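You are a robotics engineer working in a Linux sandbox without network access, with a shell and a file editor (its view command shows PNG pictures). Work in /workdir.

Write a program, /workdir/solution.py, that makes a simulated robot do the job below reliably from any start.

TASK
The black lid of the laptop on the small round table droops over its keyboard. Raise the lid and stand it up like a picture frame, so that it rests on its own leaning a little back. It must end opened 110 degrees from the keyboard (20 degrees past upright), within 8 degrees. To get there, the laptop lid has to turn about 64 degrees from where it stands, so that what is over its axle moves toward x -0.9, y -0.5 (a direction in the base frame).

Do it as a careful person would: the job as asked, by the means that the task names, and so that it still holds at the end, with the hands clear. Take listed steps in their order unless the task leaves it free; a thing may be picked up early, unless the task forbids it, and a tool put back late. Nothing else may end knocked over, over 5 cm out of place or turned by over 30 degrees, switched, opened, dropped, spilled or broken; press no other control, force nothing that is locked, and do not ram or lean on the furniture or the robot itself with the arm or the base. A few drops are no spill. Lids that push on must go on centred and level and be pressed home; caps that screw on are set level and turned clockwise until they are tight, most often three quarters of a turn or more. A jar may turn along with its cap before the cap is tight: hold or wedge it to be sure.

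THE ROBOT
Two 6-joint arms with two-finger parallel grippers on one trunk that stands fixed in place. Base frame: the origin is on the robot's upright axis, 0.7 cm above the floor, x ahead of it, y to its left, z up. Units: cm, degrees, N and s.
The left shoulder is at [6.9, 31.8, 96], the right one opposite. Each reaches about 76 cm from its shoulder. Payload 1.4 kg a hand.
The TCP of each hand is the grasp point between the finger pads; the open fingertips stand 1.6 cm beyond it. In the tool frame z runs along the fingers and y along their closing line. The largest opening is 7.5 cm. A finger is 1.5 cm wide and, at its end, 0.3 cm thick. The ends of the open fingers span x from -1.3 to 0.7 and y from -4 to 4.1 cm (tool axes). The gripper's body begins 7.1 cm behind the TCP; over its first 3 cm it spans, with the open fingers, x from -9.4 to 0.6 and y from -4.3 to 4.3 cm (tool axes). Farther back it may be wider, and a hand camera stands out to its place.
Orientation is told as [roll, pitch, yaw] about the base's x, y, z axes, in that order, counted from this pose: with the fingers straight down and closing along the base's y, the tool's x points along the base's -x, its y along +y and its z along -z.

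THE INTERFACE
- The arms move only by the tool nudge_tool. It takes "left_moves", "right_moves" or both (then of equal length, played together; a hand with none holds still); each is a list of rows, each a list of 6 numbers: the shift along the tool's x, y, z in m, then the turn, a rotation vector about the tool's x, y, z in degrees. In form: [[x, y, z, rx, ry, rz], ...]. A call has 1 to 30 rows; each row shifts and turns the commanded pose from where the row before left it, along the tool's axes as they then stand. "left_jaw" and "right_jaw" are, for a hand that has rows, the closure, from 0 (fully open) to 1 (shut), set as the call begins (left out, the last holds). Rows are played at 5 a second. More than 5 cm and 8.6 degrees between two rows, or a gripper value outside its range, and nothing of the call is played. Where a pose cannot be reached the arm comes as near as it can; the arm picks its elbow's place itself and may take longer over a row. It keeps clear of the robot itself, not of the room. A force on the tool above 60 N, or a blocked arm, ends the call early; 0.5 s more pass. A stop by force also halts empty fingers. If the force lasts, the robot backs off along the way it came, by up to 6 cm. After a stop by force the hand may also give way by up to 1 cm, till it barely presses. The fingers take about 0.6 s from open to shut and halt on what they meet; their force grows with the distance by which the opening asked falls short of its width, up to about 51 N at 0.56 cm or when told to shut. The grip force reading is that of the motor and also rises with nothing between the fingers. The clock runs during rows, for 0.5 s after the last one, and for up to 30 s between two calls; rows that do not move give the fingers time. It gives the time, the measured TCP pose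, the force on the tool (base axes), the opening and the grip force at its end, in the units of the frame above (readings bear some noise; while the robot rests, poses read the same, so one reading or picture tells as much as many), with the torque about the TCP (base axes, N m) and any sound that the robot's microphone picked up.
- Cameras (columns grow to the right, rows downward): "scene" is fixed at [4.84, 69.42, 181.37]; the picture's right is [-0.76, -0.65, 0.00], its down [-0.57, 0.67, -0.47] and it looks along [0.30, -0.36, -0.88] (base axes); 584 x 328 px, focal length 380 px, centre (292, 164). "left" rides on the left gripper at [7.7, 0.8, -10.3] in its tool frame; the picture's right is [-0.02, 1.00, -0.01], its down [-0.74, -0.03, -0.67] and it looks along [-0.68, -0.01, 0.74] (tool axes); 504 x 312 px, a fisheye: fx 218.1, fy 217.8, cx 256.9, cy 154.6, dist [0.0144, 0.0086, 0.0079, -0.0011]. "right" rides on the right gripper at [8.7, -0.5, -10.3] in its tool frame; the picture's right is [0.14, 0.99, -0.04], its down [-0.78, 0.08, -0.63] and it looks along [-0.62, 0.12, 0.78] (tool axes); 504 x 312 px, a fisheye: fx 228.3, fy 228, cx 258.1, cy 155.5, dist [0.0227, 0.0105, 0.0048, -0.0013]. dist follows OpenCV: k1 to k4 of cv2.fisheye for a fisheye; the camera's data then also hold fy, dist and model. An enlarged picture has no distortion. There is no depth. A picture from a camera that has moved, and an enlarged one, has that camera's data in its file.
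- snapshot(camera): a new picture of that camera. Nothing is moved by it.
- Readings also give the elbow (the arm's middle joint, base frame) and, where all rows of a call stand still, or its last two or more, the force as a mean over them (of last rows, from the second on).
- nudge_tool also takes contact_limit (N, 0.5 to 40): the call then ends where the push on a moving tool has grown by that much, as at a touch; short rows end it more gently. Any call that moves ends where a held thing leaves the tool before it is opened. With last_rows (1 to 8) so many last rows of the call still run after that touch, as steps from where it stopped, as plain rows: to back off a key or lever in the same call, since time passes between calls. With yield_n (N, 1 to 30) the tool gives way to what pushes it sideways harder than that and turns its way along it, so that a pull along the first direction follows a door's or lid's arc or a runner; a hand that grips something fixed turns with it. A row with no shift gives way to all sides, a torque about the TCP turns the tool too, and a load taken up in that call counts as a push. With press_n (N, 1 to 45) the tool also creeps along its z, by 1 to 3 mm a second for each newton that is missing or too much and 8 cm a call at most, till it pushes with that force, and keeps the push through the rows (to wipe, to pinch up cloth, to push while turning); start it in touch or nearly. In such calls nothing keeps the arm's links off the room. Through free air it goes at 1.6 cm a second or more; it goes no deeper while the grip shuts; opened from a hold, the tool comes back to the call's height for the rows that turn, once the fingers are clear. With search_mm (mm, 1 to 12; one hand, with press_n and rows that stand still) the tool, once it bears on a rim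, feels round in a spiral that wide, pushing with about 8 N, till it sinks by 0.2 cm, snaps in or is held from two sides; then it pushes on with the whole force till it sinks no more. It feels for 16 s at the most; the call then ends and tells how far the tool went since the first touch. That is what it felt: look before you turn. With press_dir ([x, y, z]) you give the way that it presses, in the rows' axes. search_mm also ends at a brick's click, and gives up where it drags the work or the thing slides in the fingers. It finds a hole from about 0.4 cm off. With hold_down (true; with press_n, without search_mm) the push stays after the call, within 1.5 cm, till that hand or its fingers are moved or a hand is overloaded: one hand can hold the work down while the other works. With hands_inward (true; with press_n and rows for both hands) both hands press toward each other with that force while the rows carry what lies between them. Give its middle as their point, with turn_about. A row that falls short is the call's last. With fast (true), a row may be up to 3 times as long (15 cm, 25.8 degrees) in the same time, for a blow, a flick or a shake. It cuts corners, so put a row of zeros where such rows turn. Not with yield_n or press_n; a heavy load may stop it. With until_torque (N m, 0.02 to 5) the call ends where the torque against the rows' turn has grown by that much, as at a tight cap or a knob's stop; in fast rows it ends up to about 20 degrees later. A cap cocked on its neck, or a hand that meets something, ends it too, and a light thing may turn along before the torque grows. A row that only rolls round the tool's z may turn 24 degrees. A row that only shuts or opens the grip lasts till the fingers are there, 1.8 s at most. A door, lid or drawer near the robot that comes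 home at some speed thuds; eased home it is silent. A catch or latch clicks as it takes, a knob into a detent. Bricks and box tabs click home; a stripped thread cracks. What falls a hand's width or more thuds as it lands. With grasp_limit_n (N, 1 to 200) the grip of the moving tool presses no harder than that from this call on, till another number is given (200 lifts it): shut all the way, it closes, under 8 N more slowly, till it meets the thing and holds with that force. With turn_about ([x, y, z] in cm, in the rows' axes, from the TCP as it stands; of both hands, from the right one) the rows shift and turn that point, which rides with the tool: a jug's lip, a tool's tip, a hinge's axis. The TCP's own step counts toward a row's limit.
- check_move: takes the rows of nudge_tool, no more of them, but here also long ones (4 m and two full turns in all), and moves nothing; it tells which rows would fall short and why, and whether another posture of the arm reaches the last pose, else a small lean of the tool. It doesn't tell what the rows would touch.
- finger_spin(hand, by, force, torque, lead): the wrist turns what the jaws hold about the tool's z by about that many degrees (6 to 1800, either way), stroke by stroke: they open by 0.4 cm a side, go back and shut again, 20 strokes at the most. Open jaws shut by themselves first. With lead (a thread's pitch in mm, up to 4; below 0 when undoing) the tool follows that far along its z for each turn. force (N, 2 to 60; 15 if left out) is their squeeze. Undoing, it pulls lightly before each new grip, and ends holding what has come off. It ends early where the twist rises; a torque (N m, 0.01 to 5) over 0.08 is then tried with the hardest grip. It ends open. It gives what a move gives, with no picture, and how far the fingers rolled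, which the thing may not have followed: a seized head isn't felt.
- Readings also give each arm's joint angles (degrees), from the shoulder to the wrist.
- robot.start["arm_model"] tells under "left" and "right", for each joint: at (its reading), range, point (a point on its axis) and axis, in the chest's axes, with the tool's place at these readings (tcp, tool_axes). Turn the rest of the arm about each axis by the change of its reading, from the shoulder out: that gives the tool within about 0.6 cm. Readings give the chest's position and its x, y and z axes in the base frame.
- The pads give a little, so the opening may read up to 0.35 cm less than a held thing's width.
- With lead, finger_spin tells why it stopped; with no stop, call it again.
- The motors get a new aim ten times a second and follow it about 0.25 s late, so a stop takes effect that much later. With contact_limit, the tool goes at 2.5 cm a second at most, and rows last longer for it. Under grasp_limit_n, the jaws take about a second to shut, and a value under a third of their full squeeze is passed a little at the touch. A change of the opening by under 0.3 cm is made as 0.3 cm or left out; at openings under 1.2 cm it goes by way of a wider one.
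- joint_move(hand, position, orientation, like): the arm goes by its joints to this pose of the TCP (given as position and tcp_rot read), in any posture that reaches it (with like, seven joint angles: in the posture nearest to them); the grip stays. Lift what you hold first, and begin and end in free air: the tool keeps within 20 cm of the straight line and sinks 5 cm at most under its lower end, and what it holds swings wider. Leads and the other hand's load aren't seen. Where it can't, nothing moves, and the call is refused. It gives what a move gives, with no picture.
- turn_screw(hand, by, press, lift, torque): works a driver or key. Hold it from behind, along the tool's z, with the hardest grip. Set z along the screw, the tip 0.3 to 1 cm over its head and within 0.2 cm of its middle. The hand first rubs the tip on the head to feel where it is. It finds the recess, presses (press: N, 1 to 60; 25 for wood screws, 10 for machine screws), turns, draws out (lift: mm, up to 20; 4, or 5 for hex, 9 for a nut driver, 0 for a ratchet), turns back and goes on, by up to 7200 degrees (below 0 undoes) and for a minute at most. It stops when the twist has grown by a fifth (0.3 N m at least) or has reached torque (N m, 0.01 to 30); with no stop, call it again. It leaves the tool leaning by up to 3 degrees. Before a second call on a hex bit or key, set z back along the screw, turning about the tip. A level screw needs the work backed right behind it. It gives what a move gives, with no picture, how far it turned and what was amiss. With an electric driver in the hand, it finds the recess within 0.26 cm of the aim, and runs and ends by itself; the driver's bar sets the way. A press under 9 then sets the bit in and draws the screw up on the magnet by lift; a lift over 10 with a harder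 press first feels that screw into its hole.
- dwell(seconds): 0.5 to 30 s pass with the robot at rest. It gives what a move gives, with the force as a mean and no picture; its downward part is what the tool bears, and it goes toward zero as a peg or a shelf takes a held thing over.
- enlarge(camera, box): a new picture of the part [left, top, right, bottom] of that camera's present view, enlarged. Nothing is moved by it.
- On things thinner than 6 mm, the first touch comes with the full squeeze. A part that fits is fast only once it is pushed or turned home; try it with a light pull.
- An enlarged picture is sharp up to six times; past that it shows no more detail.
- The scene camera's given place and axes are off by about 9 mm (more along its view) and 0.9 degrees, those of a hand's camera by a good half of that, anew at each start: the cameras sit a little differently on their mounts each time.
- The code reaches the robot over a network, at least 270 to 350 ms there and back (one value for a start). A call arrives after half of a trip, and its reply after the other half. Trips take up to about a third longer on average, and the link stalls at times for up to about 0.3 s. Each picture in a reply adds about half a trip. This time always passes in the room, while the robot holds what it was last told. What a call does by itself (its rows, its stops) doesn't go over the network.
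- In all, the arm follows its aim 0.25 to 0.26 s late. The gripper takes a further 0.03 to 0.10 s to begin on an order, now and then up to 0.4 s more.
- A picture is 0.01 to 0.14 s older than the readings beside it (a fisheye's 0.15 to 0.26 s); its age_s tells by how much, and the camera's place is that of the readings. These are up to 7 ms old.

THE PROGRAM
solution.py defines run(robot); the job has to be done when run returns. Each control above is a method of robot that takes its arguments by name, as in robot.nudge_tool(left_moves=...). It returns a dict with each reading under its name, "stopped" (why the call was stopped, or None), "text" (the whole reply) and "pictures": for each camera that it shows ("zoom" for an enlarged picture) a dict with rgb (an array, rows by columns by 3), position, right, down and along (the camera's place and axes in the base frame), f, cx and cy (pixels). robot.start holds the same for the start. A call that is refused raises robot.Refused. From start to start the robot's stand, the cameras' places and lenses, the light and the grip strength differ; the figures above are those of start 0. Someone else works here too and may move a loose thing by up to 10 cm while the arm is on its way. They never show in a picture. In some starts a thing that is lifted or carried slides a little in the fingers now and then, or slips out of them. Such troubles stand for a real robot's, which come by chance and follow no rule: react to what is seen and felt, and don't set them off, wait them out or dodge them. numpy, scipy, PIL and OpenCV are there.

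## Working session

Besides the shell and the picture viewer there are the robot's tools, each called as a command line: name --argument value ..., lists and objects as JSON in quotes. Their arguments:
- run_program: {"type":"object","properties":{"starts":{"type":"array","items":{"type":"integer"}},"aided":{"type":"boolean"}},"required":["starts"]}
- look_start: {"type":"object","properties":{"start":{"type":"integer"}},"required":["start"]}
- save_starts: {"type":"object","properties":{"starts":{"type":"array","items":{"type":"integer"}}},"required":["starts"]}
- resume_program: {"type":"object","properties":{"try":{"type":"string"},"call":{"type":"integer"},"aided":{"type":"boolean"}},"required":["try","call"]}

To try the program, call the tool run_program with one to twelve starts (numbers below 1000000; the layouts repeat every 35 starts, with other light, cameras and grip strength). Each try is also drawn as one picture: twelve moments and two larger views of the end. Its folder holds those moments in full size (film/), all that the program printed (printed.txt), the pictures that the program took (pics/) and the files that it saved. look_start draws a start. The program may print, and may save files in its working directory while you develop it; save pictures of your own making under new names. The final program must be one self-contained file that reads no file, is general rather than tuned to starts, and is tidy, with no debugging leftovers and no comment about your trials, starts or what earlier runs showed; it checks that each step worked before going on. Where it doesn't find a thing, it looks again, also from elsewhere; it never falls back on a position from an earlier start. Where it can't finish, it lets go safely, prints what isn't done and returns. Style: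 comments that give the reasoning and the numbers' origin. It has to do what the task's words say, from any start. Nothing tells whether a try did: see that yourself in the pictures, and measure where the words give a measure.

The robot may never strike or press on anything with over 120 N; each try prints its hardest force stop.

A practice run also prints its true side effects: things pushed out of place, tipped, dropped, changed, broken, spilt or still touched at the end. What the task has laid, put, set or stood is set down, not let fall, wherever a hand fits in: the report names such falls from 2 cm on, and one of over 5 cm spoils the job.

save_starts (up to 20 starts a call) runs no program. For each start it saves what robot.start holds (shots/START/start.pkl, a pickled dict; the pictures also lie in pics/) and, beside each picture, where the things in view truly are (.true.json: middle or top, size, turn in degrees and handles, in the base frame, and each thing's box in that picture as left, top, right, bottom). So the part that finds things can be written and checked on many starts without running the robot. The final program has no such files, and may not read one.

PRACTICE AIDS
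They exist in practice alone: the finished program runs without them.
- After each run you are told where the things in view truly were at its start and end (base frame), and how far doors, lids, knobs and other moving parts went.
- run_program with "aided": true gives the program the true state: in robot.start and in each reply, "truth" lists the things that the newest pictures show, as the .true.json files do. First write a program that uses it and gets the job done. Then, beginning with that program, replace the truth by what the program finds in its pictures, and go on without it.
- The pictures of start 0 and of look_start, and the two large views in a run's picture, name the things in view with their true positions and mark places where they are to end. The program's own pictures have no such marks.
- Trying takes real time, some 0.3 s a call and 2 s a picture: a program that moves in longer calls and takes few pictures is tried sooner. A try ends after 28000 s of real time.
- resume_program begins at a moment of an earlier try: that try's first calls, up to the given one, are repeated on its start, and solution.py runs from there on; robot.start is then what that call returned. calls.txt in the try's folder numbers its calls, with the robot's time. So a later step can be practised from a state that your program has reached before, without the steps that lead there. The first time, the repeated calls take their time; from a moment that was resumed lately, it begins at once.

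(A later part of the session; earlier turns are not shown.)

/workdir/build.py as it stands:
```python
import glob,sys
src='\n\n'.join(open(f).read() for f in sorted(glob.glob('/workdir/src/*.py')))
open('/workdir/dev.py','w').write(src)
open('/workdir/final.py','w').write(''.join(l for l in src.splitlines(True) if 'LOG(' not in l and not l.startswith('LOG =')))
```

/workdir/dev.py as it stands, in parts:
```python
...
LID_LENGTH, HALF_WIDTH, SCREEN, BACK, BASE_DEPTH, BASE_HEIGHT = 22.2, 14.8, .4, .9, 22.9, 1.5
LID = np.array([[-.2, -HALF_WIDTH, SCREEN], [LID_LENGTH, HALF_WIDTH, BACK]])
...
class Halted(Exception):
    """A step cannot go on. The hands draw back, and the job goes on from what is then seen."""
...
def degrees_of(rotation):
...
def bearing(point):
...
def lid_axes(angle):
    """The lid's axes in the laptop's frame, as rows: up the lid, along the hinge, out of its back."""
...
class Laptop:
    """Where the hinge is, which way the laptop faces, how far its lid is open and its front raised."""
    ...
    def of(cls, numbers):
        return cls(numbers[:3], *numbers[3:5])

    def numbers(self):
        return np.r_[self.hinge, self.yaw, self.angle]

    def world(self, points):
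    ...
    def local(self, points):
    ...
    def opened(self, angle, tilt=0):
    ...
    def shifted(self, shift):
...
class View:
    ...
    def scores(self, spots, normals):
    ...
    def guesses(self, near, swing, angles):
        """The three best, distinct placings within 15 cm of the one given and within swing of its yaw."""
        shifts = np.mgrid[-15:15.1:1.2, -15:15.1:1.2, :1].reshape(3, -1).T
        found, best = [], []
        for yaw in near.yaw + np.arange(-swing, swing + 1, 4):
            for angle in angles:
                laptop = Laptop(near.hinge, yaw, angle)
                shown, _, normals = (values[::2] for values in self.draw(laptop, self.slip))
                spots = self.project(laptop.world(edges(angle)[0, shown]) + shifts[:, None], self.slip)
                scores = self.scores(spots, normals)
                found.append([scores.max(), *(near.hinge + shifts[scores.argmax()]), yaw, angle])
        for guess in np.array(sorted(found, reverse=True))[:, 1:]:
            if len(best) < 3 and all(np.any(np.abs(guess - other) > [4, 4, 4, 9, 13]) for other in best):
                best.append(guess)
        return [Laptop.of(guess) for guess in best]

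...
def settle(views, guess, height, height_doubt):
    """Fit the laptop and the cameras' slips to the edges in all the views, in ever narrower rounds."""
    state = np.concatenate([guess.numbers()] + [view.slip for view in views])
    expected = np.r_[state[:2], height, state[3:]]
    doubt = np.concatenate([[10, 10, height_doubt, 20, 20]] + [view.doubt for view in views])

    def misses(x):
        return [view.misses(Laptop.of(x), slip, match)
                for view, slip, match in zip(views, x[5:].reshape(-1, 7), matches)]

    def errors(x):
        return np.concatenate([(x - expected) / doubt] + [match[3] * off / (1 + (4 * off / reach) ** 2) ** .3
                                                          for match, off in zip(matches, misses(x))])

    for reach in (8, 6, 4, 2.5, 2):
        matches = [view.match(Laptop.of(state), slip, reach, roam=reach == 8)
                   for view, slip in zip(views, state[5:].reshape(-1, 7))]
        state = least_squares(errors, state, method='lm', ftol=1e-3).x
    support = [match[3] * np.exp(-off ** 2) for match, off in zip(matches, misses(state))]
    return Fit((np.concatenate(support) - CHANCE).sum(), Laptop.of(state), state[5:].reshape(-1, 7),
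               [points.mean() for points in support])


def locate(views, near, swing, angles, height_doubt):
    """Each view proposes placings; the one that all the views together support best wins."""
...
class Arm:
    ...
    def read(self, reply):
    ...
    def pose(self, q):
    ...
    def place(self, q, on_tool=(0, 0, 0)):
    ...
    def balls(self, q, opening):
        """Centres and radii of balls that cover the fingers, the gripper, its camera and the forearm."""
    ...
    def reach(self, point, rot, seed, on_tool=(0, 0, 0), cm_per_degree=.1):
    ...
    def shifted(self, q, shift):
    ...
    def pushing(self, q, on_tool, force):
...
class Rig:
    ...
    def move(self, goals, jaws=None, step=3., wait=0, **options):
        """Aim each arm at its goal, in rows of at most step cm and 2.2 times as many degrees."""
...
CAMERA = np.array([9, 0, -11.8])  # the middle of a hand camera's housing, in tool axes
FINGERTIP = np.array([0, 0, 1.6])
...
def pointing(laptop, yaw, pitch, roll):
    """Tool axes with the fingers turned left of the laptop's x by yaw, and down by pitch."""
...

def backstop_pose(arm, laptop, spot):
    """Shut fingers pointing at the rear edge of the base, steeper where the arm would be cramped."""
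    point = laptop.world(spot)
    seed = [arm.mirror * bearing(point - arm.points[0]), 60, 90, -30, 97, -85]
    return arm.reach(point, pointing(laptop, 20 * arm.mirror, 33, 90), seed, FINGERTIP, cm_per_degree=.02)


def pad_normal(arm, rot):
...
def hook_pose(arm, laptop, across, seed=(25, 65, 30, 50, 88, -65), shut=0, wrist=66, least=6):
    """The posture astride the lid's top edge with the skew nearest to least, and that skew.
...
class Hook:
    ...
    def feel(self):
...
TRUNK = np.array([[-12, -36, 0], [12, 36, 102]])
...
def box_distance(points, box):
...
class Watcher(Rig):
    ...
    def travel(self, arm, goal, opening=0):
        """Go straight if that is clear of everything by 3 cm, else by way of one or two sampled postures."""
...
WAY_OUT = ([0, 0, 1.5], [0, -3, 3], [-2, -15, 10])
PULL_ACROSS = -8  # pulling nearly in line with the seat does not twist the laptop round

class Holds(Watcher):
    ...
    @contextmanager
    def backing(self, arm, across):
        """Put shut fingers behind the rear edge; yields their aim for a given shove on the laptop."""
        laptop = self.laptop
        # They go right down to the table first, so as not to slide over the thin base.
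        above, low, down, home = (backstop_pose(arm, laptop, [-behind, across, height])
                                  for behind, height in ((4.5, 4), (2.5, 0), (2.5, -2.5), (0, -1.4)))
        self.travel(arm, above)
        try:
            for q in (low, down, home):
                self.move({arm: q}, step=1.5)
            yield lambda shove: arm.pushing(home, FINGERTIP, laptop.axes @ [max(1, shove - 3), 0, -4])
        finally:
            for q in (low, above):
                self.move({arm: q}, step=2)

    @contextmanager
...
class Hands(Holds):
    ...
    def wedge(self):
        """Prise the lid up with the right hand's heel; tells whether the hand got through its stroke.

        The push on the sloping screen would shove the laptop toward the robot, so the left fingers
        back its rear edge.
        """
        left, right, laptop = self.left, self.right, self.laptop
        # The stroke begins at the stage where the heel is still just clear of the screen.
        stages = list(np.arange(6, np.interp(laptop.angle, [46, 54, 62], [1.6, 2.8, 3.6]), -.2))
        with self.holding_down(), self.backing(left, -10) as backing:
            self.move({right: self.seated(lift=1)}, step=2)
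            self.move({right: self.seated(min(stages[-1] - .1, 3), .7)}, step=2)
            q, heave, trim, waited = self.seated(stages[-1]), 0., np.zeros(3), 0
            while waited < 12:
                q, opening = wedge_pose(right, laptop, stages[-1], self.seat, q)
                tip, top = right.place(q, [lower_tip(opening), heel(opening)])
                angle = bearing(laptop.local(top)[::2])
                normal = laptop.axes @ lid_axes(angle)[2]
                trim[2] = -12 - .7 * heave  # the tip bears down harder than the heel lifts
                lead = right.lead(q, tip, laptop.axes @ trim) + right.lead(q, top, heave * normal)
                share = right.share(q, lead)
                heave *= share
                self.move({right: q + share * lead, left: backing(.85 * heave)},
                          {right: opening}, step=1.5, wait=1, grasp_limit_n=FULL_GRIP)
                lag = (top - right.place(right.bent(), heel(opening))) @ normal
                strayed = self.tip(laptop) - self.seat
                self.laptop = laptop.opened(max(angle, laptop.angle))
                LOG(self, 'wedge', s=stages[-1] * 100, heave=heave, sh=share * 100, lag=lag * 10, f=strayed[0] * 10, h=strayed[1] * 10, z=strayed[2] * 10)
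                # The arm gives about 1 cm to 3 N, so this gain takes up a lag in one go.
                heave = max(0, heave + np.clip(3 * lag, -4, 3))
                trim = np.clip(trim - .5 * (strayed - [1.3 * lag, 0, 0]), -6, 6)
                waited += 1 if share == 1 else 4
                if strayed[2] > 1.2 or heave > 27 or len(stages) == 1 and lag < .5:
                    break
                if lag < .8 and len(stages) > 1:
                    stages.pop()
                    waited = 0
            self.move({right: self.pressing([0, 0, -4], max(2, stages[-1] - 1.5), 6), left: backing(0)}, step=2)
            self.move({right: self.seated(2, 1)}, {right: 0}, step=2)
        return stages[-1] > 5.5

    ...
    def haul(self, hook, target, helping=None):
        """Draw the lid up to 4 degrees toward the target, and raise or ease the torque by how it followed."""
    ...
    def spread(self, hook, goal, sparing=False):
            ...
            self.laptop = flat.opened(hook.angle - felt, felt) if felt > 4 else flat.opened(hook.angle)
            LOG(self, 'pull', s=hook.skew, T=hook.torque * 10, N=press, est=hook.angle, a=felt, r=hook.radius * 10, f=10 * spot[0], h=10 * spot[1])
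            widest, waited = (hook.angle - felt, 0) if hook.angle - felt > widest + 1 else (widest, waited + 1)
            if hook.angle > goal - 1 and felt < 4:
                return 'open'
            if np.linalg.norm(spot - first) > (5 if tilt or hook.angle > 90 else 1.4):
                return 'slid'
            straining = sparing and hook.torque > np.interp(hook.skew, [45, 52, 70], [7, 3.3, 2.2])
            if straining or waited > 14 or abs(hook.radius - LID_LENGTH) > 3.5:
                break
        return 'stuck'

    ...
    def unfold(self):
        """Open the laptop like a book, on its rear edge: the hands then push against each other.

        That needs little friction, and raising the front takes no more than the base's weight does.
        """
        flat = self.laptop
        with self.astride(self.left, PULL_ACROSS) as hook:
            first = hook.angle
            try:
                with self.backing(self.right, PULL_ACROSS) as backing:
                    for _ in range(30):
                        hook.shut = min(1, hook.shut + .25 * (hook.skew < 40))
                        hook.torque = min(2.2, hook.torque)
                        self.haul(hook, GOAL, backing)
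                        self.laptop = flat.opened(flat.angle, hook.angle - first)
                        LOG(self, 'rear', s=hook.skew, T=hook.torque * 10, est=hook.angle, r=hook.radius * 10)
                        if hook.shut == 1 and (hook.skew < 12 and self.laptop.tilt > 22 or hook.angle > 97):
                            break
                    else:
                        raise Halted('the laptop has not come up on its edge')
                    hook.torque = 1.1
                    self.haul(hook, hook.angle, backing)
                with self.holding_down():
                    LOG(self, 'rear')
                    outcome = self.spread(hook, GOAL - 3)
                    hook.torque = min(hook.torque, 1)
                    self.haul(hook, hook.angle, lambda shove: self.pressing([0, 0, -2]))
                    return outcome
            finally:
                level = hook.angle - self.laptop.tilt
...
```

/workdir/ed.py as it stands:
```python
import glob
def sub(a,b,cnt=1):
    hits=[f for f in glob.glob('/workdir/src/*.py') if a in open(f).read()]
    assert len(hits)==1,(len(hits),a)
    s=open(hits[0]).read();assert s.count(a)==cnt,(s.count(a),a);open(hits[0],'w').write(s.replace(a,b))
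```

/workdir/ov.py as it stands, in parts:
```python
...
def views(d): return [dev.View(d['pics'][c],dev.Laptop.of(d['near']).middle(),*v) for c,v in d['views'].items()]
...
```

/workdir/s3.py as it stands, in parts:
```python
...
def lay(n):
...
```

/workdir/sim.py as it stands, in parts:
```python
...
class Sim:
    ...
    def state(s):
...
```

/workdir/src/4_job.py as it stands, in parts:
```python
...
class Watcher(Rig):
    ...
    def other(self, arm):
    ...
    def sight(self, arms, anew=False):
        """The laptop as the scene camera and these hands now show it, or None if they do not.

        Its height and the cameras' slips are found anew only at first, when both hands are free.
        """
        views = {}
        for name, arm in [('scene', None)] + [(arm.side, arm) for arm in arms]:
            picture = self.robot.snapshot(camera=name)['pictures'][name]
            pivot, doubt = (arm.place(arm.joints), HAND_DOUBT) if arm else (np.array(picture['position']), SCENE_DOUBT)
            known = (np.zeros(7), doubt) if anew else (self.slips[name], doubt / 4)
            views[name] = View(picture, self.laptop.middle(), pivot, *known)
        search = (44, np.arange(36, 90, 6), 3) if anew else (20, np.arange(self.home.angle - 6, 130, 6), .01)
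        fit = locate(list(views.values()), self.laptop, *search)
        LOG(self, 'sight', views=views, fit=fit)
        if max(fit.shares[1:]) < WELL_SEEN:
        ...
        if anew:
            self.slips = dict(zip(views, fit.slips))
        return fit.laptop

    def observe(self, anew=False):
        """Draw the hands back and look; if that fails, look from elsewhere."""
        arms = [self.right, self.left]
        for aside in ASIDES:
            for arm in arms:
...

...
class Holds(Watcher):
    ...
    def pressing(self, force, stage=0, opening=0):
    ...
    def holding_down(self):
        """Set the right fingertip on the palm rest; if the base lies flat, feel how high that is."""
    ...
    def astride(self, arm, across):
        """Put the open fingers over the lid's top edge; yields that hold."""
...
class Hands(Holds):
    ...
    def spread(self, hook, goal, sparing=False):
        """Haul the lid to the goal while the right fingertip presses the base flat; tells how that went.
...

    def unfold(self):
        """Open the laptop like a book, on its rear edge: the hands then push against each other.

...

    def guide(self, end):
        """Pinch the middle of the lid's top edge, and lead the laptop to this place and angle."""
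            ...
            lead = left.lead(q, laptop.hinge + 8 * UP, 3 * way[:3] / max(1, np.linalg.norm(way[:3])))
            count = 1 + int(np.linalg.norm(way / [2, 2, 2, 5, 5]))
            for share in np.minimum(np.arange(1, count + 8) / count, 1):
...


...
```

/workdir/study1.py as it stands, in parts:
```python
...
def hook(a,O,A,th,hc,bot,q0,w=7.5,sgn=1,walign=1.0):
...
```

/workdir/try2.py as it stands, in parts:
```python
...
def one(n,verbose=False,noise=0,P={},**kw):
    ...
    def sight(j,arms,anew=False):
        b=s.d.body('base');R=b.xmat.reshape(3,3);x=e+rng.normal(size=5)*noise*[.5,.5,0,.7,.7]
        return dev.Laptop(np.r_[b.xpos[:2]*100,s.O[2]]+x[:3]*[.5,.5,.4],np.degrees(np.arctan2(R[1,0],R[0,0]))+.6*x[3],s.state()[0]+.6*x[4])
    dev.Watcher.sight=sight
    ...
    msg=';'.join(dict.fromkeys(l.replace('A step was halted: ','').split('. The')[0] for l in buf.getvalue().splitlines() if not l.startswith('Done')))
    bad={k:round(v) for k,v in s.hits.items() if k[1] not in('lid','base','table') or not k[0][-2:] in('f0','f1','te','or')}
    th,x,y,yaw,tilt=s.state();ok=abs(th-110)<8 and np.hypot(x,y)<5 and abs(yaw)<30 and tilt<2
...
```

```bash
cd /workdir && cat > s6.py <<'E'
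import build
from s3 import *
for yaw,pitch,roll,s6 in((20,33,90,-85),(35,25,90,-85),(35,25,-90,85),(55,25,-90,85),(55,25,90,-85),(70,25,90,15),(70,25,-90,15),(70,30,0,15),(70,30,180,15)):
  print(yaw,pitch,roll)
  for n,d in((34,11),(5,11),(21,11),(0,17)):
    l,r,L=lay(n);L=L.shifted([-d,-.15*d,0]).opened(57)
    pt=L.world([4,-8,BACK]@lid_axes(57));R=pointing(L,yaw,pitch,roll);best=None
    for seed in([20,60,90,-30,97,s6],[-15,50,100,0,45,s6],[-15,50,100,0,45,-s6],[-15,50,100,50,45,0]):
        q=r.reach(pt,R,seed,FINGERTIP,.02);e=np.linalg.norm(degrees_of(R.T@r.pose(q)[1]))
        if best is None or e<best[0]:best=e,q
    e,q=best;c,ra=r.balls(q,0);lo=L.local(c);cl=[]
    for a in(57,80,100):
        c2,r2=l.balls(hook_pose(l,L.opened(a),-8,shut=1)[0],5);cl.append((np.linalg.norm(c[:,None]-c2,axis=2)-r2-ra[:,None]).min())
    k=np.r_[2,3,6:len(c)]
    print(f'  {n} e{e:.0f} {q} tab{(lo[k,2]+1.5-ra[k]).min():.0f} lid{(box_distance(lo@lid_axes(57).T,LID)-ra)[k].min():.0f} {(box_distance((lo-[2,0,0])@lid_axes(95).T,LID)-ra)[k].min():.0f} trunk{(box_distance(c,TRUNK)-ra).min():.0f} left{np.array(cl)} cam{L.local(r.place(q,CAMERA))}'.replace('.  ',' ').replace('. ',' '))
E
python s6.py
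```

```text
20 33 90
  34 e0 [ 31 38 138 -51 106 101.] tab6 lid4 1 trunk9 left[8 7 3.] cam[-12 -3 11.]
  5 e0 [ 40 32 146 -52 111 105.] tab6 lid4 1 trunk6 left[10 7 3.] cam[-12 -3 11.]
  21 e19 [ 28 12 148 -15 111 107.] tab9 lid4 -1 trunk7 left[ 5 -0 -4.] cam[-10 -1 13.]
  0 e0 [ 51 48 113 -37 91 91.] tab6 lid4 1 trunk8 left[11 8 3.] cam[-12 -3 11.]
35 25 90
  34 e0 [ 23 46 139 -70 87 89.] tab5 lid3 1 trunk11 left[9 8 6.] cam[-14 -8 10.]
  5 e2 [ 31 40 148 -71 90 90.] tab5 lid3 1 trunk7 left[10 8 6.] cam[-14 -8 10.]
  21 e25 [  8 19 148 -28 69 74.] tab7 lid0 -2 trunk9 left[5 4 3.] cam[-11 -10 14.]
  0 e0 [ 45 53 111 -48 73 82.] tab5 lid3 1 trunk9 left[11 9 6.] cam[-14 -8 10.]
35 25 -90
  34 e0 [ 39 46 137 -67 102 -84.] tab5 lid5 3 trunk8 left[10 8 5.] cam[ -3 -22 10.]
  5 e0 [ 50 41 144 -69 108 -81.] tab5 lid5 3 trunk4 left[11 8 5.] cam[ -3 -22 10.]
  21 e20 [ 45 25 148 -37 123 -68.] tab6 lid6 3 trunk4 left[8 6 0.] cam[ -6 -19 13.]
  0 e0 [ 57 52 117 -53 84 -93.] tab5 lid5 3 trunk5 left[12 9 6.] cam[ -3 -22 10.]
55 25 -90
  34 e0 [ 29 45 141 -70 74 -97.] tab5 lid4 2 trunk10 left[9 8 6.] cam[  2 -23 10.]
  5 e4 [ 39 37 148 -65 80 -95.] tab6 lid4 1 trunk6 left[10 8 4.] cam[  2 -23 10.]
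  21 e27 [  17  13 148 -16  62 -109.] tab8 lid3 -2 trunk8 left[ 4 0 -0.] cam[  7 -21 12.]
  0 e0 [  49  51 115 -46  59 -107.] tab5 lid4 2 trunk8 left[11 9 5.] cam[  2 -23 10.]
55 25 90
  34 e0 [ 15 47 131 -59 62 75.] tab5 lid1 -1 trunk13 left[8 8 7.] cam[-13 -13 10.]
  5 e0 [ 22 42 142 -65 65 77.] tab5 lid1 -1 trunk10 left[9 8 7.] cam[-13 -13 10.]
  21 e10 [  0 32 148 -49 47 63.] tab5 lid0 -2 trunk10 left[7 7 6.] cam[-11 -15 11.]
  0 e0 [ 40 58 97 -32 51 68.] tab5 lid1 -1 trunk11 left[10 9 6.] cam[-13 -13 10.]
70 25 90
  34 e0 [ 11 48 121 -43 46 63.] tab5 lid0 -2 trunk15 left[7 8 7.] cam[-11 -16 10.]
  5 e0 [ 17 42 132 -49 48 65.] tab5 lid0 -2 trunk13 left[7 8 7.] cam[-11 -16 10.]
  21 e0 [ -2 36 145 -50 40 56.] tab5 lid0 -2 trunk11 left[6 8 7.] cam[-11 -16 10.]
  0 e0 [38 64 80 -9 38 53.] tab5 lid0 -2 trunk11 left[8 9 6.] cam[-11 -16 10.]
70 25 -90
  34 e0 [  21  45 138 -61  54 -109.] tab5 lid2 0 trunk12 left[9 8 6.] cam[  6 -22  9.]
  5 e0 [  29  40 147 -68  58 -106.] tab5 lid2 0 trunk8 left[10 8 6.] cam[  6 -23  9.]
  21 e24 [  13  15 148 -17  54 -110.] tab8 lid3 -2 trunk8 left[4 2 1.] cam[  8 -21 10.]
  0 e7 [  44  55 110 -44  43 -110.] tab5 lid3 1 trunk10 left[11 9 7.] cam[  5 -23  8.]
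70 30 0
  34 e0 [ 19 36 125 -33 55 -24.] tab2 lid1 -3 trunk13 left[1 1 3.] cam[ -4 -23  3.]
  5 e0 [ 26 29 135 -38 57 -22.] tab2 lid1 -3 trunk10 left[3 2 3.] cam[ -4 -23  3.]
  21 e2 [  9 19 148 -34 50 -29.] tab2 lid1 -3 trunk9 left[1 1 3.] cam[ -4 -23  3.]
  0 e0 [ 43 52 89 -6 45 -36.] tab2 lid1 -3 trunk11 left[4 2 1.] cam[ -4 -23  3.]
70 30 180
  34 e23 [  9 51 107 -1 38 115.] tab1 lid-1 -1 trunk15 left[-1 1 3.] cam[  1 -14 19.]
  5 e25 [ 15 45 118 -5 38 115.] tab1 lid-1 -1 trunk15 left[2 2 3.] cam[  1 -14 19.]
  21 e17 [ -3 37 138 -17 35 115.] tab1 lid-1 -2 trunk12 left[-0 2 3.] cam[  1 -14 19.]
  0 e14 [ 37 67 71 20 36 115.] tab1 lid-1 -2 trunk12 left[5 2 2.] cam[  0 -14 19.]
```

```bash
cd /workdir && cat > e7.py <<'E'
from ed import sub
sub('''def backstop_pose(arm, laptop, spot):
    """Shut fingers pointing at the rear edge of the base, steeper where the arm would be cramped."""
    point = laptop.world(spot)
    seed = [arm.mirror * bearing(point - arm.points[0]), 60, 90, -30, 97, -85]
    return arm.reach(point, pointing(laptop, 20 * arm.mirror, 33, 90), seed, FINGERTIP, cm_per_degree=.02)
''','''def backstop_pose(arm, laptop, spot):
    """Shut fingers pointing at the laptop from behind; the right ones lie flatter, to pass under the left hand."""
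    point = laptop.world(spot)
    yaw, pitch, wrist = (-20, 33, [-30, 97, -85]) if arm.side == 'left' else (48, 25, [-50, 65, 75])
    seed = [arm.mirror * bearing(point - arm.points[0]), 60, 90, *wrist]
    return arm.reach(point, pointing(laptop, yaw, pitch, 90), seed, FINGERTIP, cm_per_degree=.02)
''')
sub('''    def backing(self, arm, across):
        """Put shut fingers behind the rear edge; yields their aim for a given shove on the laptop."""
        laptop = self.laptop
        # They go right down to the table first, so as not to slide over the thin base.
        above, low, down, home = (backstop_pose(arm, laptop, [-behind, across, height])
                                  for behind, height in ((4.5, 4), (2.5, 0), (2.5, -2.5), (0, -1.4)))
        self.travel(arm, above)
        try:
            for q in (low, down, home):
                self.move({arm: q}, step=1.5)
            yield lambda shove: arm.pushing(home, FINGERTIP, laptop.axes @ [max(1, shove - 3), 0, -4])
        finally:
            for q in (low, above):
                self.move({arm: q}, step=2)
''','''    def backing(self, arm, spots):
        """Bring shut fingers up behind the laptop; yields their aim for a given push on it."""
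        laptop = self.laptop
        outside, *way = (backstop_pose(arm, laptop, spot) for spot in spots)
        self.travel(arm, outside)
        try:
            for q in way:
                self.move({arm: q}, step=1.5)
            yield lambda forward, down: arm.pushing(way[-1], FINGERTIP, laptop.axes @ [forward, 0, -down])
        finally:
            for q in (way[0], outside):
                self.move({arm: q}, step=2)
''')
sub('''PULL_ACROSS = -8 ''','''# Fingers that are to back the base go right down to the table first, so as not to slide over it.
WAY_BEHIND = ([-4.5, -10, 4], [-2.5, -10, 0], [-2.5, -10, -2.5], [0, -10, -1.4])
PULL_ACROSS = -8 ''')
sub("self.backing(left, -10) as backing","self.backing(left, WAY_BEHIND) as backing")
sub("left: backing(.85 * heave)}","left: backing(max(1, .85 * heave - 3), 4)}")
sub("left: backing(0)}","left: backing(1, 4)}")
sub('''                with self.backing(self.right, PULL_ACROSS) as backing:
                    for _ in range(30):
                        hook.shut = min(1, hook.shut + .25 * (hook.skew < 40))
                        hook.torque = min(2.2, hook.torque)
                        self.haul(hook, GOAL, backing)
''','''                # The right fingers back the lid 3 cm above the hinge, clear of what lies on the table.
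                way = [[3, PULL_ACROSS, off] @ lid_axes(flat.angle) for off in (8, 4.5, BACK)]
                with self.backing(self.right, way) as backing:
                    for _ in range(30):
                        hook.shut = min(1, hook.shut + .25 * (hook.skew < 40))
                        hook.torque = min(2.2, hook.torque)
                        self.haul(hook, GOAL, lambda shove: backing(max(0, shove - 3), .3 * shove))
''')
sub('''self.haul(hook, hook.angle, backing)''','''self.haul(hook, hook.angle, lambda shove: backing(-2, 0))''')
sub('''abs(hook.radius - LID_LENGTH) > 3.5:''','''not (15 if tilt else 18.7) < hook.radius < 25.7:''')
E
python e7.py; python try2.py "R(10,0,tau=4.3,mut=.17,pad=.45)" "rear|pull|stradd|off" | cut -c1-170 | tail -62
```

```text
straddled skew 67 est 58 r 235 w7.5| th 58.1 d(-0.7 0.2) yaw -0.8 tilt 0.0 f0>lid [-5 -0 -3] f1>lid [2 -0 -1] rf1>base [1 1 -12]
off  w7.5| th 58.1 d(-10.8 -0.4) yaw 2.0 tilt 0.0 rf1>base [1 -2 -13]
straddled skew 48 est 56 r 229 w7.5| th 58.1 d(-10.8 -0.4) yaw 2.0 tilt 0.0 f0>lid [-5 -0 -2] rf1>base [3 2 -27]
pull s 46 T 5 N 30 est 57 a -0 r 229 f 143 h -118 w7.5| th 58.1 d(-10.8 -0.4) yaw 2.0 tilt 0.0 f0>lid [-6 1 -1] rf1>base [4 2 -30]
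pull s 46 T 10 N 30 est 57 a -0 r 229 f 144 h -118 w7.5| th 58.1 d(-10.8 -0.4) yaw 2.0 tilt 0.0 f0>lid [-9 1 -1] rf1>base [4 1 -30]
pull s 46 T 15 N 30 est 57 a -0 r 228 f 160 h -120 w7.5| th 58.2 d(-10.9 -0.4) yaw 2.0 tilt 0.0 f0>lid [-11 1 -2] rf1>base [4 -0 -28]
off  w7.5| th 58.2 d(-10.9 -0.5) yaw 1.9 tilt 0.0 rf1>base [4 1 -28]
straddled skew 48 est 59 r 211 w7.5| th 58.2 d(-12.3 -0.9) yaw -1.5 tilt 0.0 f0>lid [-2 0 -1]
rear s 43 T 6 est 58 r 213 w7.5| th 58.2 d(-12.3 -0.4) yaw 0.7 tilt 0.0 f0>lid [-5 0 -1] rf1>lid [5 0 -4]
rear s 43 T 10 est 58 r 212 w7.5| th 58.1 d(-12.5 -0.2) yaw 1.4 tilt 0.0 f0>lid [-8 0 -1] rf1>lid [6 1 -4]
rear s 43 T 15 est 58 r 212 w7.5| th 58.1 d(-12.5 -0.2) yaw 1.5 tilt 0.1 f0>lid [-10 0 -2] rf1>lid [9 1 -5]
rear s 43 T 19 est 59 r 212 w7.5| th 58.1 d(-12.6 -0.1) yaw 1.9 tilt 1.2 f0>lid [-11 -1 -3] rf1>lid [13 1 -7]
rear s 43 T 19 est 62 r 212 w7.5| th 58.1 d(-12.5 0.0) yaw 2.5 tilt 4.4 f0>lid [-11 -1 -3] rf1>lid [14 1 -6]
rear s 40 T 18 est 66 r 209 w7.5| th 58.1 d(-12.5 0.2) yaw 3.4 tilt 9.2 f0>lid [-9 -1 -3] rf1>lid [13 1 -6]
rear s 36 T 13 est 77 r 183 w6.5| th 58.1 d(-11.9 0.8) yaw 6.0 tilt 26.8 cam>lid [0 0 -0] f0>lid [-5 -1 -1] rf0>lid [7 1 -1]
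rear s 26 T 7 est 86 r 184 w4.9| th 58.1 d(-12.2 1.1) yaw 6.7 tilt 37.9 f0>lid [-4 -0 -0] rf0>lid [5 1 0]
rear s 18 T 3 est 92 r 204 w3.1| th 58.1 d(-12.8 1.1) yaw 7.4 tilt 43.1 f0>lid [-3 -0 -1] rf0>lid [2 1 1]
rear s 14 T 0 est 97 r 199 w0.6| th 58.1 d(-12.9 1.1) yaw 5.8 tilt 47.6 f0>lid [-8 -2 -4] f1>lid [7 0 3] rf0>lid [3 1 1]
rear  w0.5| th 58.1 d(-12.7 0.7) yaw 4.7 tilt 48.7 f0>lid [-32 -4 -11] f1>lid [32 2 10]
pull s 12 T 11 N 2 est 98 a 41 r 197 f 151 h -112 w0.5| th 58.2 d(-12.6 0.9) yaw 5.2 tilt 49.3 f0>lid [-32 -3 -11] f1>lid [30 3 11] rf1>base [5 2 -4]
pull s 12 T 11 N 5 est 98 a 41 r 197 f 151 h -111 w0.5| th 58.2 d(-12.6 0.9) yaw 5.3 tilt 49.3 f0>lid [-35 -2 -10] f1>lid [31 2 11] rf1>base [6 2 -5]
pull s 12 T 12 N 8 est 98 a 40 r 196 f 152 h -111 w0.5| th 58.2 d(-12.5 0.9) yaw 5.4 tilt 49.5 f0>lid [-36 -3 -10] f1>lid [32 2 11] rf1>base [8 1 -7]
pull s 12 T 13 N 11 est 97 a 40 r 196 f 154 h -111 w0.5| th 58.2 d(-12.3 0.8) yaw 5.5 tilt 49.8 f0>lid [-38 -3 -11] f1>lid [33 2 12] rf1>base [9 1 -9]
pull s 12 T 15 N 13 est 97 a 39 r 195 f 155 h -112 w0.5| th 58.3 d(-12.1 0.8) yaw 5.7 tilt 50.2 f0>lid [-42 -3 -12] f1>lid [35 2 14] rf1>base [11 1 -11]
pull s 12 T 17 N 15 est 96 a 38 r 194 f 158 h -112 w0.5| th 58.3 d(-11.8 0.8) yaw 6.0 tilt 50.8 f0>lid [-46 -4 -14] f1>lid [39 3 16] rf1>base [11 0 -12]
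pull s 13 T 21 N 17 est 95 a 38 r 193 f 161 h -113 w0.5| th 58.3 d(-11.4 0.8) yaw 5.9 tilt 51.6 f0>lid [-46 -4 -15] f1>lid [39 4 17] rf1>base [11 -0 -13]
pull s 13 T 24 N 18 est 96 a 38 r 192 f 162 h -113 w0.5| th 58.3 d(-11.3 0.8) yaw 5.7 tilt 52.1 f0>lid [-46 -4 -16] f1>lid [38 4 17] rf1>base [12 -0 -14]
pull s 14 T 27 N 19 est 96 a 38 r 191 f 162 h -113 w0.5| th 58.3 d(-11.2 0.8) yaw 5.6 tilt 52.5 f0>lid [-47 -4 -16] f1>lid [38 4 17] rf1>base [13 -0 -15]
pull s 14 T 30 N 20 est 96 a 38 r 191 f 163 h -113 w0.5| th 58.3 d(-11.2 0.8) yaw 5.7 tilt 52.9 f0>lid [-47 -4 -16] f1>lid [37 4 18] rf1>base [14 0 -16]
pull s 15 T 33 N 22 est 96 a 38 r 190 f 163 h -113 w0.5| th 58.3 d(-11.2 0.9) yaw 5.8 tilt 53.3 f0>lid [-47 -4 -17] f1>lid [36 4 18] rf1>base [15 0 -17]
pull s 15 T 35 N 23 est 96 a 38 r 190 f 163 h -112 w0.5| th 58.3 d(-11.3 0.9) yaw 5.9 tilt 53.7 f0>lid [-48 -4 -17] f1>lid [36 4 18] rf1>base [17 0 -18]
pull s 16 T 37 N 25 est 96 a 38 r 189 f 164 h -112 w0.5| th 58.3 d(-11.3 0.9) yaw 6.0 tilt 54.0 f0>lid [-48 -4 -18] f1>lid [35 4 18] rf1>base [18 0 -19]
pull s 16 T 39 N 27 est 96 a 38 r 189 f 164 h -112 w0.5| th 58.3 d(-11.3 0.9) yaw 6.1 tilt 54.1 f0>lid [-49 -5 -19] f1>lid [34 4 18] rf1>base [19 0 -20]
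pull s 16 T 42 N 29 est 96 a 38 r 189 f 164 h -112 w0.5| th 58.4 d(-11.2 0.9) yaw 6.1 tilt 54.0 f0>lid [-49 -5 -19] f1>lid [34 4 18] rf1>base [20 0 -20]
off  w7.5| th 57.8 d(-19.6 -3.6) yaw -36.3 tilt 0.0 
straddled skew 41 est 58 r 201 w7.5| th 57.8 d(-21.0 -3.0) yaw -40.0 tilt 0.0 f0>lid [-2 1 -0]
rear s 36 T 0 est 67 r 193 w7.5| th 57.7 d(-24.0 0.5) yaw -51.6 tilt 0.0 f1>lid [0 -2 -0]
rear s 27 T 0 est 73 r 207 w6.2| th 57.7 d(-23.8 0.4) yaw -51.0 tilt 0.0 
rear s 21 T 0 est 78 r 212 w4.7| th 57.7 d(-23.8 0.4) yaw -51.0 tilt 0.0 f0>lid [-0 0 -0]
rear s 16 T 1 est 81 r 219 w3.0| th 57.6 d(-24.2 0.6) yaw -52.1 tilt 0.0 f0>lid [-1 1 -0]
rear s 13 T 5 est 81 r 218 w2.2| th 57.6 d(-24.4 0.7) yaw -52.7 tilt 0.0 f0>lid [-7 8 0] f1>lid [4 -7 -10]
rear s 12 T 10 est 82 r 218 w2.2| th 57.6 d(-24.4 0.7) yaw -52.7 tilt 0.0 f0>lid [-13 14 1] f1>lid [10 -13 -10]
rear s 12 T 14 est 82 r 218 w2.1| th 57.6 d(-24.6 0.9) yaw -51.8 tilt 0.0 f0>lid [-25 23 2] f1>lid [23 -22 -11]
rear s 12 T 16 est 84 r 219 w1.5| th 57.6 d(-26.3 2.8) yaw -40.3 tilt 0.0 f0>lid [-36 32 6] f1>lid [36 -31 -15]
rear  w1.5| th 57.7 d(-26.5 3.7) yaw -40.8 tilt 0.0 f0>lid [-26 22 4] f1>lid [26 -23 -14]
pull s 12 T 10 N 2 est 86 a 21 r 218 f 139 h -115 w1.5| th 57.7 d(-26.5 3.7) yaw -40.8 tilt 0.0 f0>lid [-29 24 7] f1>lid [28 -25 -17]
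pull s 8 T 14 N 3 est 86 a 16 r 219 f 141 h -118 w1.5| th 57.8 d(-26.7 3.8) yaw -40.0 tilt 0.0 f0>lid [-31 25 6] f1>lid [29 -25 -15]
pull s 7 T 19 N 3 est 87 a 10 r 219 f 139 h -121 w1.5| th 57.8 d(-26.7 3.8) yaw -39.9 tilt 0.0 f0>lid [-40 33 9] f1>lid [39 -33 -17]
pull s 8 T 23 N 2 est 87 a 9 r 219 f 140 h -116 w1.5| th 57.9 d(-26.8 3.8) yaw -39.8 tilt 0.0 f0>lid [-42 35 9] f1>lid [40 -35 -17]
pull s 9 T 27 N 0 est 88 a 12 r 220 f 140 h -111 w1.5| th 57.9 d(-27.2 4.1) yaw -39.0 tilt 0.0 f0>lid [-43 34 5] f1>lid [40 -33 -13]
pull s 9 T 29 N 0 est 90 a 12 r 220 f 140 h -111 w1.4| th 58.0 d(-27.9 4.5) yaw -38.7 tilt 0.0 f0>lid [-44 36 11] f1>lid [41 -34 -21]
pull s 7 T 31 N 0 est 92 a 11 r 221 f 139 h -112 w1.4| th 58.0 d(-28.5 4.9) yaw -38.6 tilt 0.0 f0>lid [-44 35 7] f1>lid [41 -33 -17]
pull s 6 T 33 N 1 est 94 a 7 r 222 f 136 h -115 w1.4| th 58.0 d(-29.0 5.2) yaw -38.6 tilt 0.0 f0>lid [-44 35 6] f1>lid [41 -33 -18]
pull s 6 T 35 N 2 est 96 a 2 r 223 f 136 h -118 w1.4| th 58.1 d(-29.6 5.5) yaw -38.6 tilt 0.0 f0>lid [-44 36 4] f1>lid [41 -33 -18]
pull s 6 T 38 N 2 est 97 a -4 r 224 f 138 h -119 w1.4| th 58.1 d(-30.0 5.8) yaw -38.6 tilt 0.0 f0>lid [-45 36 4] f1>lid [42 -34 -18]
pull s 6 T 41 N 1 est 98 a -3 r 225 f 140 h -118 w1.4| th 58.2 d(-30.3 6.0) yaw -38.6 tilt 0.0 f0>lid [-46 37 3] f1>lid [42 -34 -19]
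pull s 6 T 35 N 1 est 124 a -3 r 206 f 140 h -118 w0.0| th 58.0 d(-30.3 6.0) yaw -38.4 tilt 0.0 
off  w7.5| th 58.0 d(-30.3 6.0) yaw -38.4 tilt 0.0 
FAIL 10,0 t4.3 p0.45 m0.17 |W 58(-1 0)-1|D-2 58(-11 -0)2|P 58(-11 -0)2|U 58(-20 -4)-36|U 58(-30 6)-38| tilt 54 {(leftcam, lid): 2, (leftlink3, rightplate): 10, (leftlink3
```

```bash
cd /workdir && cat > e8.py <<'E'
from ed import sub
sub("return cls(numbers[:3], *numbers[3:5])","return cls(numbers[:3], *numbers[3:6])")
sub("return np.r_[self.hinge, self.yaw, self.angle]","return np.r_[self.hinge, self.yaw, self.angle, self.tilt]")
sub("laptop = Laptop(near.hinge, yaw, angle)\n","laptop = Laptop(near.hinge, yaw, angle, near.tilt)\n")
sub("shifts[scores.argmax()]), yaw, angle])","shifts[scores.argmax()]), yaw, angle, near.tilt])")
sub("> [4, 4, 4, 9, 13])","> [4, 4, 4, 9, 13, 13])")
sub("[[10, 10, height_doubt, 20, 20]]","[[10, 10, height_doubt, 20, 20, 15 if guess.tilt > 1 else .01]]")
sub("x[5:].reshape(-1, 7)","x[6:].reshape(-1, 7)")
sub("state[5:].reshape(-1, 7)","state[6:].reshape(-1, 7)",2)
sub("way / [2, 2, 2, 5, 5]","way / [2, 2, 2, 5, 5, 5]")
sub('''        search = (44, np.arange(36, 90, 6), 3) if anew else (20, np.arange(self.home.angle - 6, 130, 6), .01)
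        fit = locate(list(views.values()), self.laptop, *search)
''','''        raised = self.laptop.tilt > 0
        angles = [self.laptop.angle] if raised else np.arange(self.home.angle - 6, 130, 6)
        search = (44, np.arange(36, 90, 6), 3) if anew else (20, angles, .01)
        fit = locate(list(views.values()), self.laptop, *search)
''')
sub('''        return fit.laptop

''','''        return fit.laptop if raised else fit.laptop.opened(fit.laptop.angle)

''')
sub('''    def observe(self, anew=False):
        """Draw the hands back and look; if that fails, look from elsewhere."""
        arms = [self.right, self.left]
''','''    def observe(self, anew=False, arms=None):
        """Draw the hands back and look; if that fails, look from elsewhere."""
        arms = arms or [self.right, self.left]
''')
s=open('src/4_job.py').read();a=s.index('    def unfold(');b=s.index('    def guide(')
s=s[:a]+'''    def rear(self, hook):
        """Tip the laptop up on its rear edge, till the lid stands where the left hand can pinch it squarely."""
        flat, first = self.laptop, hook.angle

        def spot(off):  # the right fingers back the lid 3 cm above the hinge, clear of what lies on the table
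            return [3, PULL_ACROSS, off] @ lid_axes(hook.angle) - [np.radians(hook.angle - first) * BASE_HEIGHT, 0, 0]

        def backing(shove):
            q = backstop_pose(self.right, flat, spot(BACK))
            return self.right.pushing(q, FINGERTIP, flat.axes @ lid_axes(hook.angle)[2] * min(0, 4 - shove))

        self.travel(self.right, backstop_pose(self.right, flat, spot(7)))
        try:
            self.move({self.right: backing(0)}, step=1)
            goal = min(95, first + MAX_TILT)
            for _ in range(30):
                hook.shut, hook.torque = min(1, hook.shut + .25 * (hook.skew < 25)), min(2.2, hook.torque)
                self.haul(hook, goal, backing)
                self.laptop = flat.opened(flat.angle, hook.angle - first)
                LOG(self, 'rear', s=hook.skew, T=hook.torque * 10, est=hook.angle, r=hook.radius * 10)
                if hook.shut == 1 and hook.angle > goal - 3:
                    hook.torque = 1
                    return self.haul(hook, hook.angle, backing)
            raise Halted('the laptop has not come up on its edge')
        finally:
            self.move({self.right: backstop_pose(self.right, flat, spot(7) + 2 * UP)}, step=2)

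    def unfold(self):
        """Open the laptop like a book, on its rear edge: the hands then push against each other.

        That needs little friction, and raising the front takes no more than the base's weight does.
        """
        with self.astride(self.left, PULL_ACROSS) as hook:
            try:
                self.rear(hook)
                self.observe(arms=[self.right])
                self.busy, hook.laptop = True, self.laptop.opened(self.laptop.angle)
                hook.feel()
                hook.first_radius, hook.across = hook.radius, hook.pad()[1]
                LOG(self, 'rear', est=hook.angle, r=hook.radius * 10)
                with self.holding_down():
                    outcome = self.spread(hook, GOAL - 3)
                    hook.torque = min(hook.torque, 1)
                    self.haul(hook, hook.angle, lambda shove: self.pressing([0, 0, -2]))
                    return outcome
            finally:
                level = hook.angle - self.laptop.tilt
                for _ in range(int(self.laptop.tilt / 2)):  # set it down, if it is still up
                    hook.torque = min(hook.torque, 1.1)
                    self.haul(hook, level - 2)
                    LOG(self, 'down', s=hook.skew, T=hook.torque * 10, est=hook.angle, r=hook.radius * 10)
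                self.laptop = hook.laptop.opened(level)

'''+s[b:]
open('src/4_job.py','w').write(s)
sub('''PULL_ACROSS = -8 ''','''MAX_TILT = 38
PULL_ACROSS = -8 ''')
s=open('try2.py').read()
s=s.replace("s.state()[0]+.6*x[4])","s.state()[0]+.6*x[4],s.state()[4]+1.5*noise*rng.normal() if j.laptop.tilt>0 else 0)")
s=s.replace("bad={k:round(v) for k,v in s.hits.items() if k[1] not in('lid','base','table') or not k[0][-2:] in('f0','f1','te','or')}","bad=' '.join(f'{k[0]}>{k[1]}:{v:.0f}'.replace('left','L').replace('right','R') for k,v in sorted(s.hits.items(),key=lambda x:-x[1]) if v>4 and(k[1] not in('lid','base','table') or not k[0][-2:] in('f0','f1','te','or')))[:70]")
open('try2.py','w').write(s)
E
python e8.py; python try2.py "R(10,0,tau=4.3,mut=.17,pad=.45)" "rear|pull|stradd|off|down" | cut -c1-150 | sed -n 8,50p
```

```text
straddled skew 48 est 59 r 211 w7.5| th 58.2 d(-12.3 -0.9) yaw -1.5 tilt 0.0 f0>lid [-2 0 -1]
rear s 43 T 6 est 58 r 213 w7.5| th 58.2 d(-12.3 -0.4) yaw 0.8 tilt 0.0 f0>lid [-5 0 -1] rf1>lid [4 -0 -3]
rear s 43 T 10 est 58 r 212 w7.5| th 58.1 d(-12.6 -0.2) yaw 1.6 tilt 0.0 f0>lid [-8 0 -2] rf1>lid [5 1 -3]
rear s 43 T 15 est 58 r 212 w7.5| th 58.1 d(-12.6 -0.1) yaw 1.9 tilt 0.3 f0>lid [-10 -0 -2] rf1>lid [8 1 -5]
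rear s 43 T 18 est 60 r 211 w7.5| th 58.1 d(-12.7 -0.0) yaw 2.3 tilt 1.3 f0>lid [-11 -1 -3] rf1>lid [12 2 -8]
rear s 42 T 19 est 63 r 212 w7.5| th 58.1 d(-12.7 0.1) yaw 2.9 tilt 4.4 f0>lid [-11 -1 -3] rf1>lid [13 1 -8]
rear s 39 T 18 est 66 r 210 w7.5| th 58.1 d(-12.7 0.3) yaw 3.7 tilt 8.8 f0>lid [-10 -1 -3] rf1>lid [13 1 -7]
rear s 35 T 15 est 71 r 203 w7.5| th 58.1 d(-12.9 0.4) yaw 4.5 tilt 14.8 f0>lid [-9 -0 -3] rf0>lid [7 1 -3] rf1>lid [5 0 -2]
rear s 30 T 14 est 75 r 205 w7.5| th 58.1 d(-13.0 0.5) yaw 5.3 tilt 18.5 f0>lid [-8 -1 -3] rf0>lid [10 1 -3]
rear s 27 T 10 est 81 r 198 w7.5| th 58.1 d(-13.3 1.0) yaw 7.8 tilt 27.0 f0>lid [-6 -1 -2] rf0>lid [8 1 -1]
rear s 21 T 6 est 86 r 198 w7.5| th 58.1 d(-13.9 0.9) yaw 8.0 tilt 32.1 f0>lid [-5 -0 -1] rf0>lid [5 2 -1]
rear s 17 T 5 est 90 r 208 w6.0| th 58.1 d(-14.2 0.9) yaw 8.3 tilt 35.2 f0>lid [-4 -1 -1] rf0>lid [3 1 0]
rear s 14 T 5 est 93 r 211 w4.5| th 58.1 d(-14.6 0.9) yaw 8.4 tilt 37.8 f0>lid [-4 -0 -1] rf0>lid [3 1 0]
rear s 14 T 5 est 95 r 211 w3.0| th 58.1 d(-14.8 0.9) yaw 8.4 tilt 39.4 f0>lid [-3 -0 -1] rf0>lid [3 1 1]
rear s 15 T 0 est 100 r 204 w0.5| th 58.1 d(-13.9 0.2) yaw 3.6 tilt 46.0 f0>lid [-15 -1 -5] f1>lid [15 0 3] rf0>lid [2 1 1]
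rear est 105 r 204 w0.5| th 58.1 d(-13.8 -0.0) yaw 4.3 tilt 48.9 f0>lid [-32 -3 -11] f1>lid [33 2 10]
pull s 7 T 8 N 3 est 105 a 45 r 202 f 152 h -111 w0.5| th 58.1 d(-13.7 0.2) yaw 5.7 tilt 50.9 f0>lid [-28 -3 -11] f1>lid [26 4 10] rf1>base [4 1 -4]
pull s 7 T 8 N 6 est 105 a 45 r 201 f 153 h -110 w0.5| th 58.1 d(-13.6 0.3) yaw 6.0 tilt 51.3 f0>lid [-27 -3 -11] f1>lid [24 3 10] rf1>base [6 1 -6]
pull s 7 T 8 N 9 est 105 a 45 r 201 f 154 h -109 w0.5| th 58.2 d(-13.6 0.4) yaw 6.1 tilt 51.4 f0>lid [-28 -3 -11] f1>lid [24 3 10] rf1>base [7 1 -7]
pull s 7 T 9 N 12 est 104 a 44 r 200 f 155 h -110 w0.6| th 58.2 d(-13.4 0.3) yaw 6.2 tilt 51.3 f0>lid [-29 -3 -11] f1>lid [24 3 10] rf1>base [9 0 -9]
pull s 7 T 10 N 15 est 104 a 44 r 200 f 156 h -110 w0.6| th 58.2 d(-13.2 0.4) yaw 6.3 tilt 51.7 f0>lid [-33 -2 -11] f1>lid [26 2 13] rf1>base [11 0 -1
pull s 7 T 14 N 17 est 103 a 42 r 196 f 154 h -112 w0.5| th 58.2 d(-12.5 0.5) yaw 6.9 tilt 53.4 f0>lid [-38 -4 -13] f1>lid [30 3 16] rf1>base [12 1 -1
pull s 7 T 19 N 19 est 100 a 37 r 190 f 139 h -115 w0.5| th 58.2 d(-11.5 1.0) yaw 8.3 tilt 55.7 f0>lid [-45 -6 -16] f1>lid [36 5 22] rf1>base [12 1 -1
pull s 9 T 25 N 19 est 99 a 31 r 186 f 129 h -115 w0.5| th 58.2 d(-10.7 1.4) yaw 9.3 tilt 57.8 f0>lid [-45 -6 -18] f1>lid [35 5 23] rf1>base [12 2 -11
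pull s 11 T 28 N 18 est 100 a 41 r 187 f 136 h -100 w0.5| th 58.2 d(-11.0 1.8) yaw 9.2 tilt 57.5 f0>lid [-43 -8 -18] f1>lid [37 6 23] rf1>base [5 2 -2
pull s 11 T 26 N 17 est 104 a 42 r 193 f 141 h -112 w0.5| th 58.2 d(-12.5 0.8) yaw 6.5 tilt 55.7 f0>lid [-42 -5 -18] f1>lid [39 4 19] rf1>base [2 0 -1
pull s 9 T 30 N 20 est 103 a 38 r 190 f 132 h -113 w0.5| th 58.3 d(-11.8 1.1) yaw 7.7 tilt 57.0 f0>lid [-47 -5 -16] f1>lid [34 4 23] rf1>base [16 1 -1
pull s 10 T 33 N 22 est 103 a 44 r 188 f 136 h -99 w0.5| th 58.3 d(-11.9 1.7) yaw 8.6 tilt 57.9 f0>lid [-44 -7 -19] f1>lid [36 6 22] rf1>base [5 2 -3]
pull s 11 T 31 N 23 est 106 a 43 r 192 f 139 h -110 w0.5| th 58.3 d(-12.9 0.9) yaw 6.8 tilt 57.1 f0>lid [-42 -5 -19] f1>lid [38 4 20] rf1>base [2 0 -1
pull s 10 T 36 N 26 est 100 a 23 r 181 f 105 h -121 w0.5| th 58.3 d(-10.8 2.3) yaw 10.3 tilt 60.7 f0>lid [-46 -8 -18] f1>lid [32 7 26] rf1>base [17 2 
pull s 12 T 31 N 26 est 109 a -7 r 199 f 140 h -164 w0.5| th 58.3 d(-14.0 0.2) yaw 5.5 tilt 55.3 f0>lid [-42 -4 -20] f1>lid [40 4 17]
off  w7.5| th 57.2 d(-21.7 -3.6) yaw -37.2 tilt 0.0 
straddled skew 41 est 57 r 201 w7.5| th 57.2 d(-22.9 -3.2) yaw -40.8 tilt 0.0 f0>lid [-1 1 -0]
rear s 36 T 0 est 126 r 126 w7.4| th 57.1 d(-30.9 1.5) yaw -63.6 tilt 0.0 rlink3>plate [-19 13 16] cam>lid [1 -1 -1] brk>lid [0 -0 -2] rlink3>f0_3 [-4
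rear s -5 T 5 est 120 r 223 w7.5| th 57.1 d(-31.1 6.9) yaw -78.6 tilt 0.0 f0>lid [-0 1 -1]
rear s 6 T 0 est 122 r 218 w5.8| th 57.1 d(-31.1 6.9) yaw -78.8 tilt 0.0 f0>lid [1 1 -0]
rear s 6 T 0 est 120 r 220 w4.2| th 57.1 d(-31.1 6.9) yaw -78.8 tilt 0.0 
rear s 6 T 0 est 118 r 222 w2.5| th 57.1 d(-31.1 6.9) yaw -78.8 tilt 0.0 
rear s 7 T 0 est 121 r 208 w0.0| th 57.1 d(-31.1 7.0) yaw -78.9 tilt 0.0 
rear est 63 r 206 w0.0| th 57.1 d(-29.2 7.7) yaw -69.5 tilt 0.0 
pull s 20 T 0 N 0 est 70 a -0 r 219 f 147 h -116 w0.0| th 57.1 d(-29.2 7.7) yaw -69.5 tilt 0.0 
pull s 17 T 0 N 1 est 83 a -1 r 196 f 148 h -116 w-0.0| th 57.1 d(-29.2 7.7) yaw -69.5 tilt 0.0 
pull s 12 T 0 N 3 est 91 a -1 r 211 f 148 h -116 w-0.0| th 57.1 d(-29.2 7.7) yaw -69.5 tilt 0.0 rf1>base [0 0 -2]
```

```bash
cd /workdir && cat > an6.py <<'E'
import glob,re,sys
for d in sorted(glob.glob(sys.argv[1])):
    L=open(d+'/log.txt').read().split('\n');cur=[];last='';n=0;r0=None
    for l in L:
        w=l.split()
        if not w: continue
        if w[0]=='straddled': r0=int(w[w.index('r')+1]);s0=w[2]
        if w[0]=='pull': cur.append({k:int(w[w.index(k)+1]) for k in('est','r','T')})
        if w[0]=='sight':
            s=l.split(' err')[0][6:]
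            if cur:
                n+=1
                if n<=2:
                    e0=cur[0]['est'];o=[]
                    for k in(5,10,15,20,30):
                        c=next((c for c in cur if c['est']>=e0+k),None)
                        if c:o.append(c['r']-r0)
                    print(d[5:],last,'>',s,'sk',s0,'r0',r0,o,'T',max(c['T'] for c in cur))
            cur=[];last=s
E
python an6.py 'runs/03[689]_*'
```

```text
036_start0 46(-15 -1)-9 > 110(-16 -1)-9 sk 45 r0 211 [2, 1, 2, 3, 2] T 42
036_start12 63(-11 -1)3 > 109(-12 -1)3 sk 55 r0 236 [-2, -3, -2, -2, -2] T 59
036_start3 64(0 0)-1 > 64(0 0)1 sk 68 r0 235 [] T 23
036_start3 63(-12 -1)5 > 113(-12 -1)5 sk 48 r0 209 [9, 7, 5, 5, 2] T 33Traceback (most recent call last):
  File "/workdir/an6.py", line 3, in <module>
    L=open(d+'/log.txt').read().split('\n');cur=[];last='';n=0;r0=None
      ~~~~^^^^^^^^^^^^^^
FileNotFoundError: [Errno 2] No such file or directory: 'runs/038_start41/log.txt'
```

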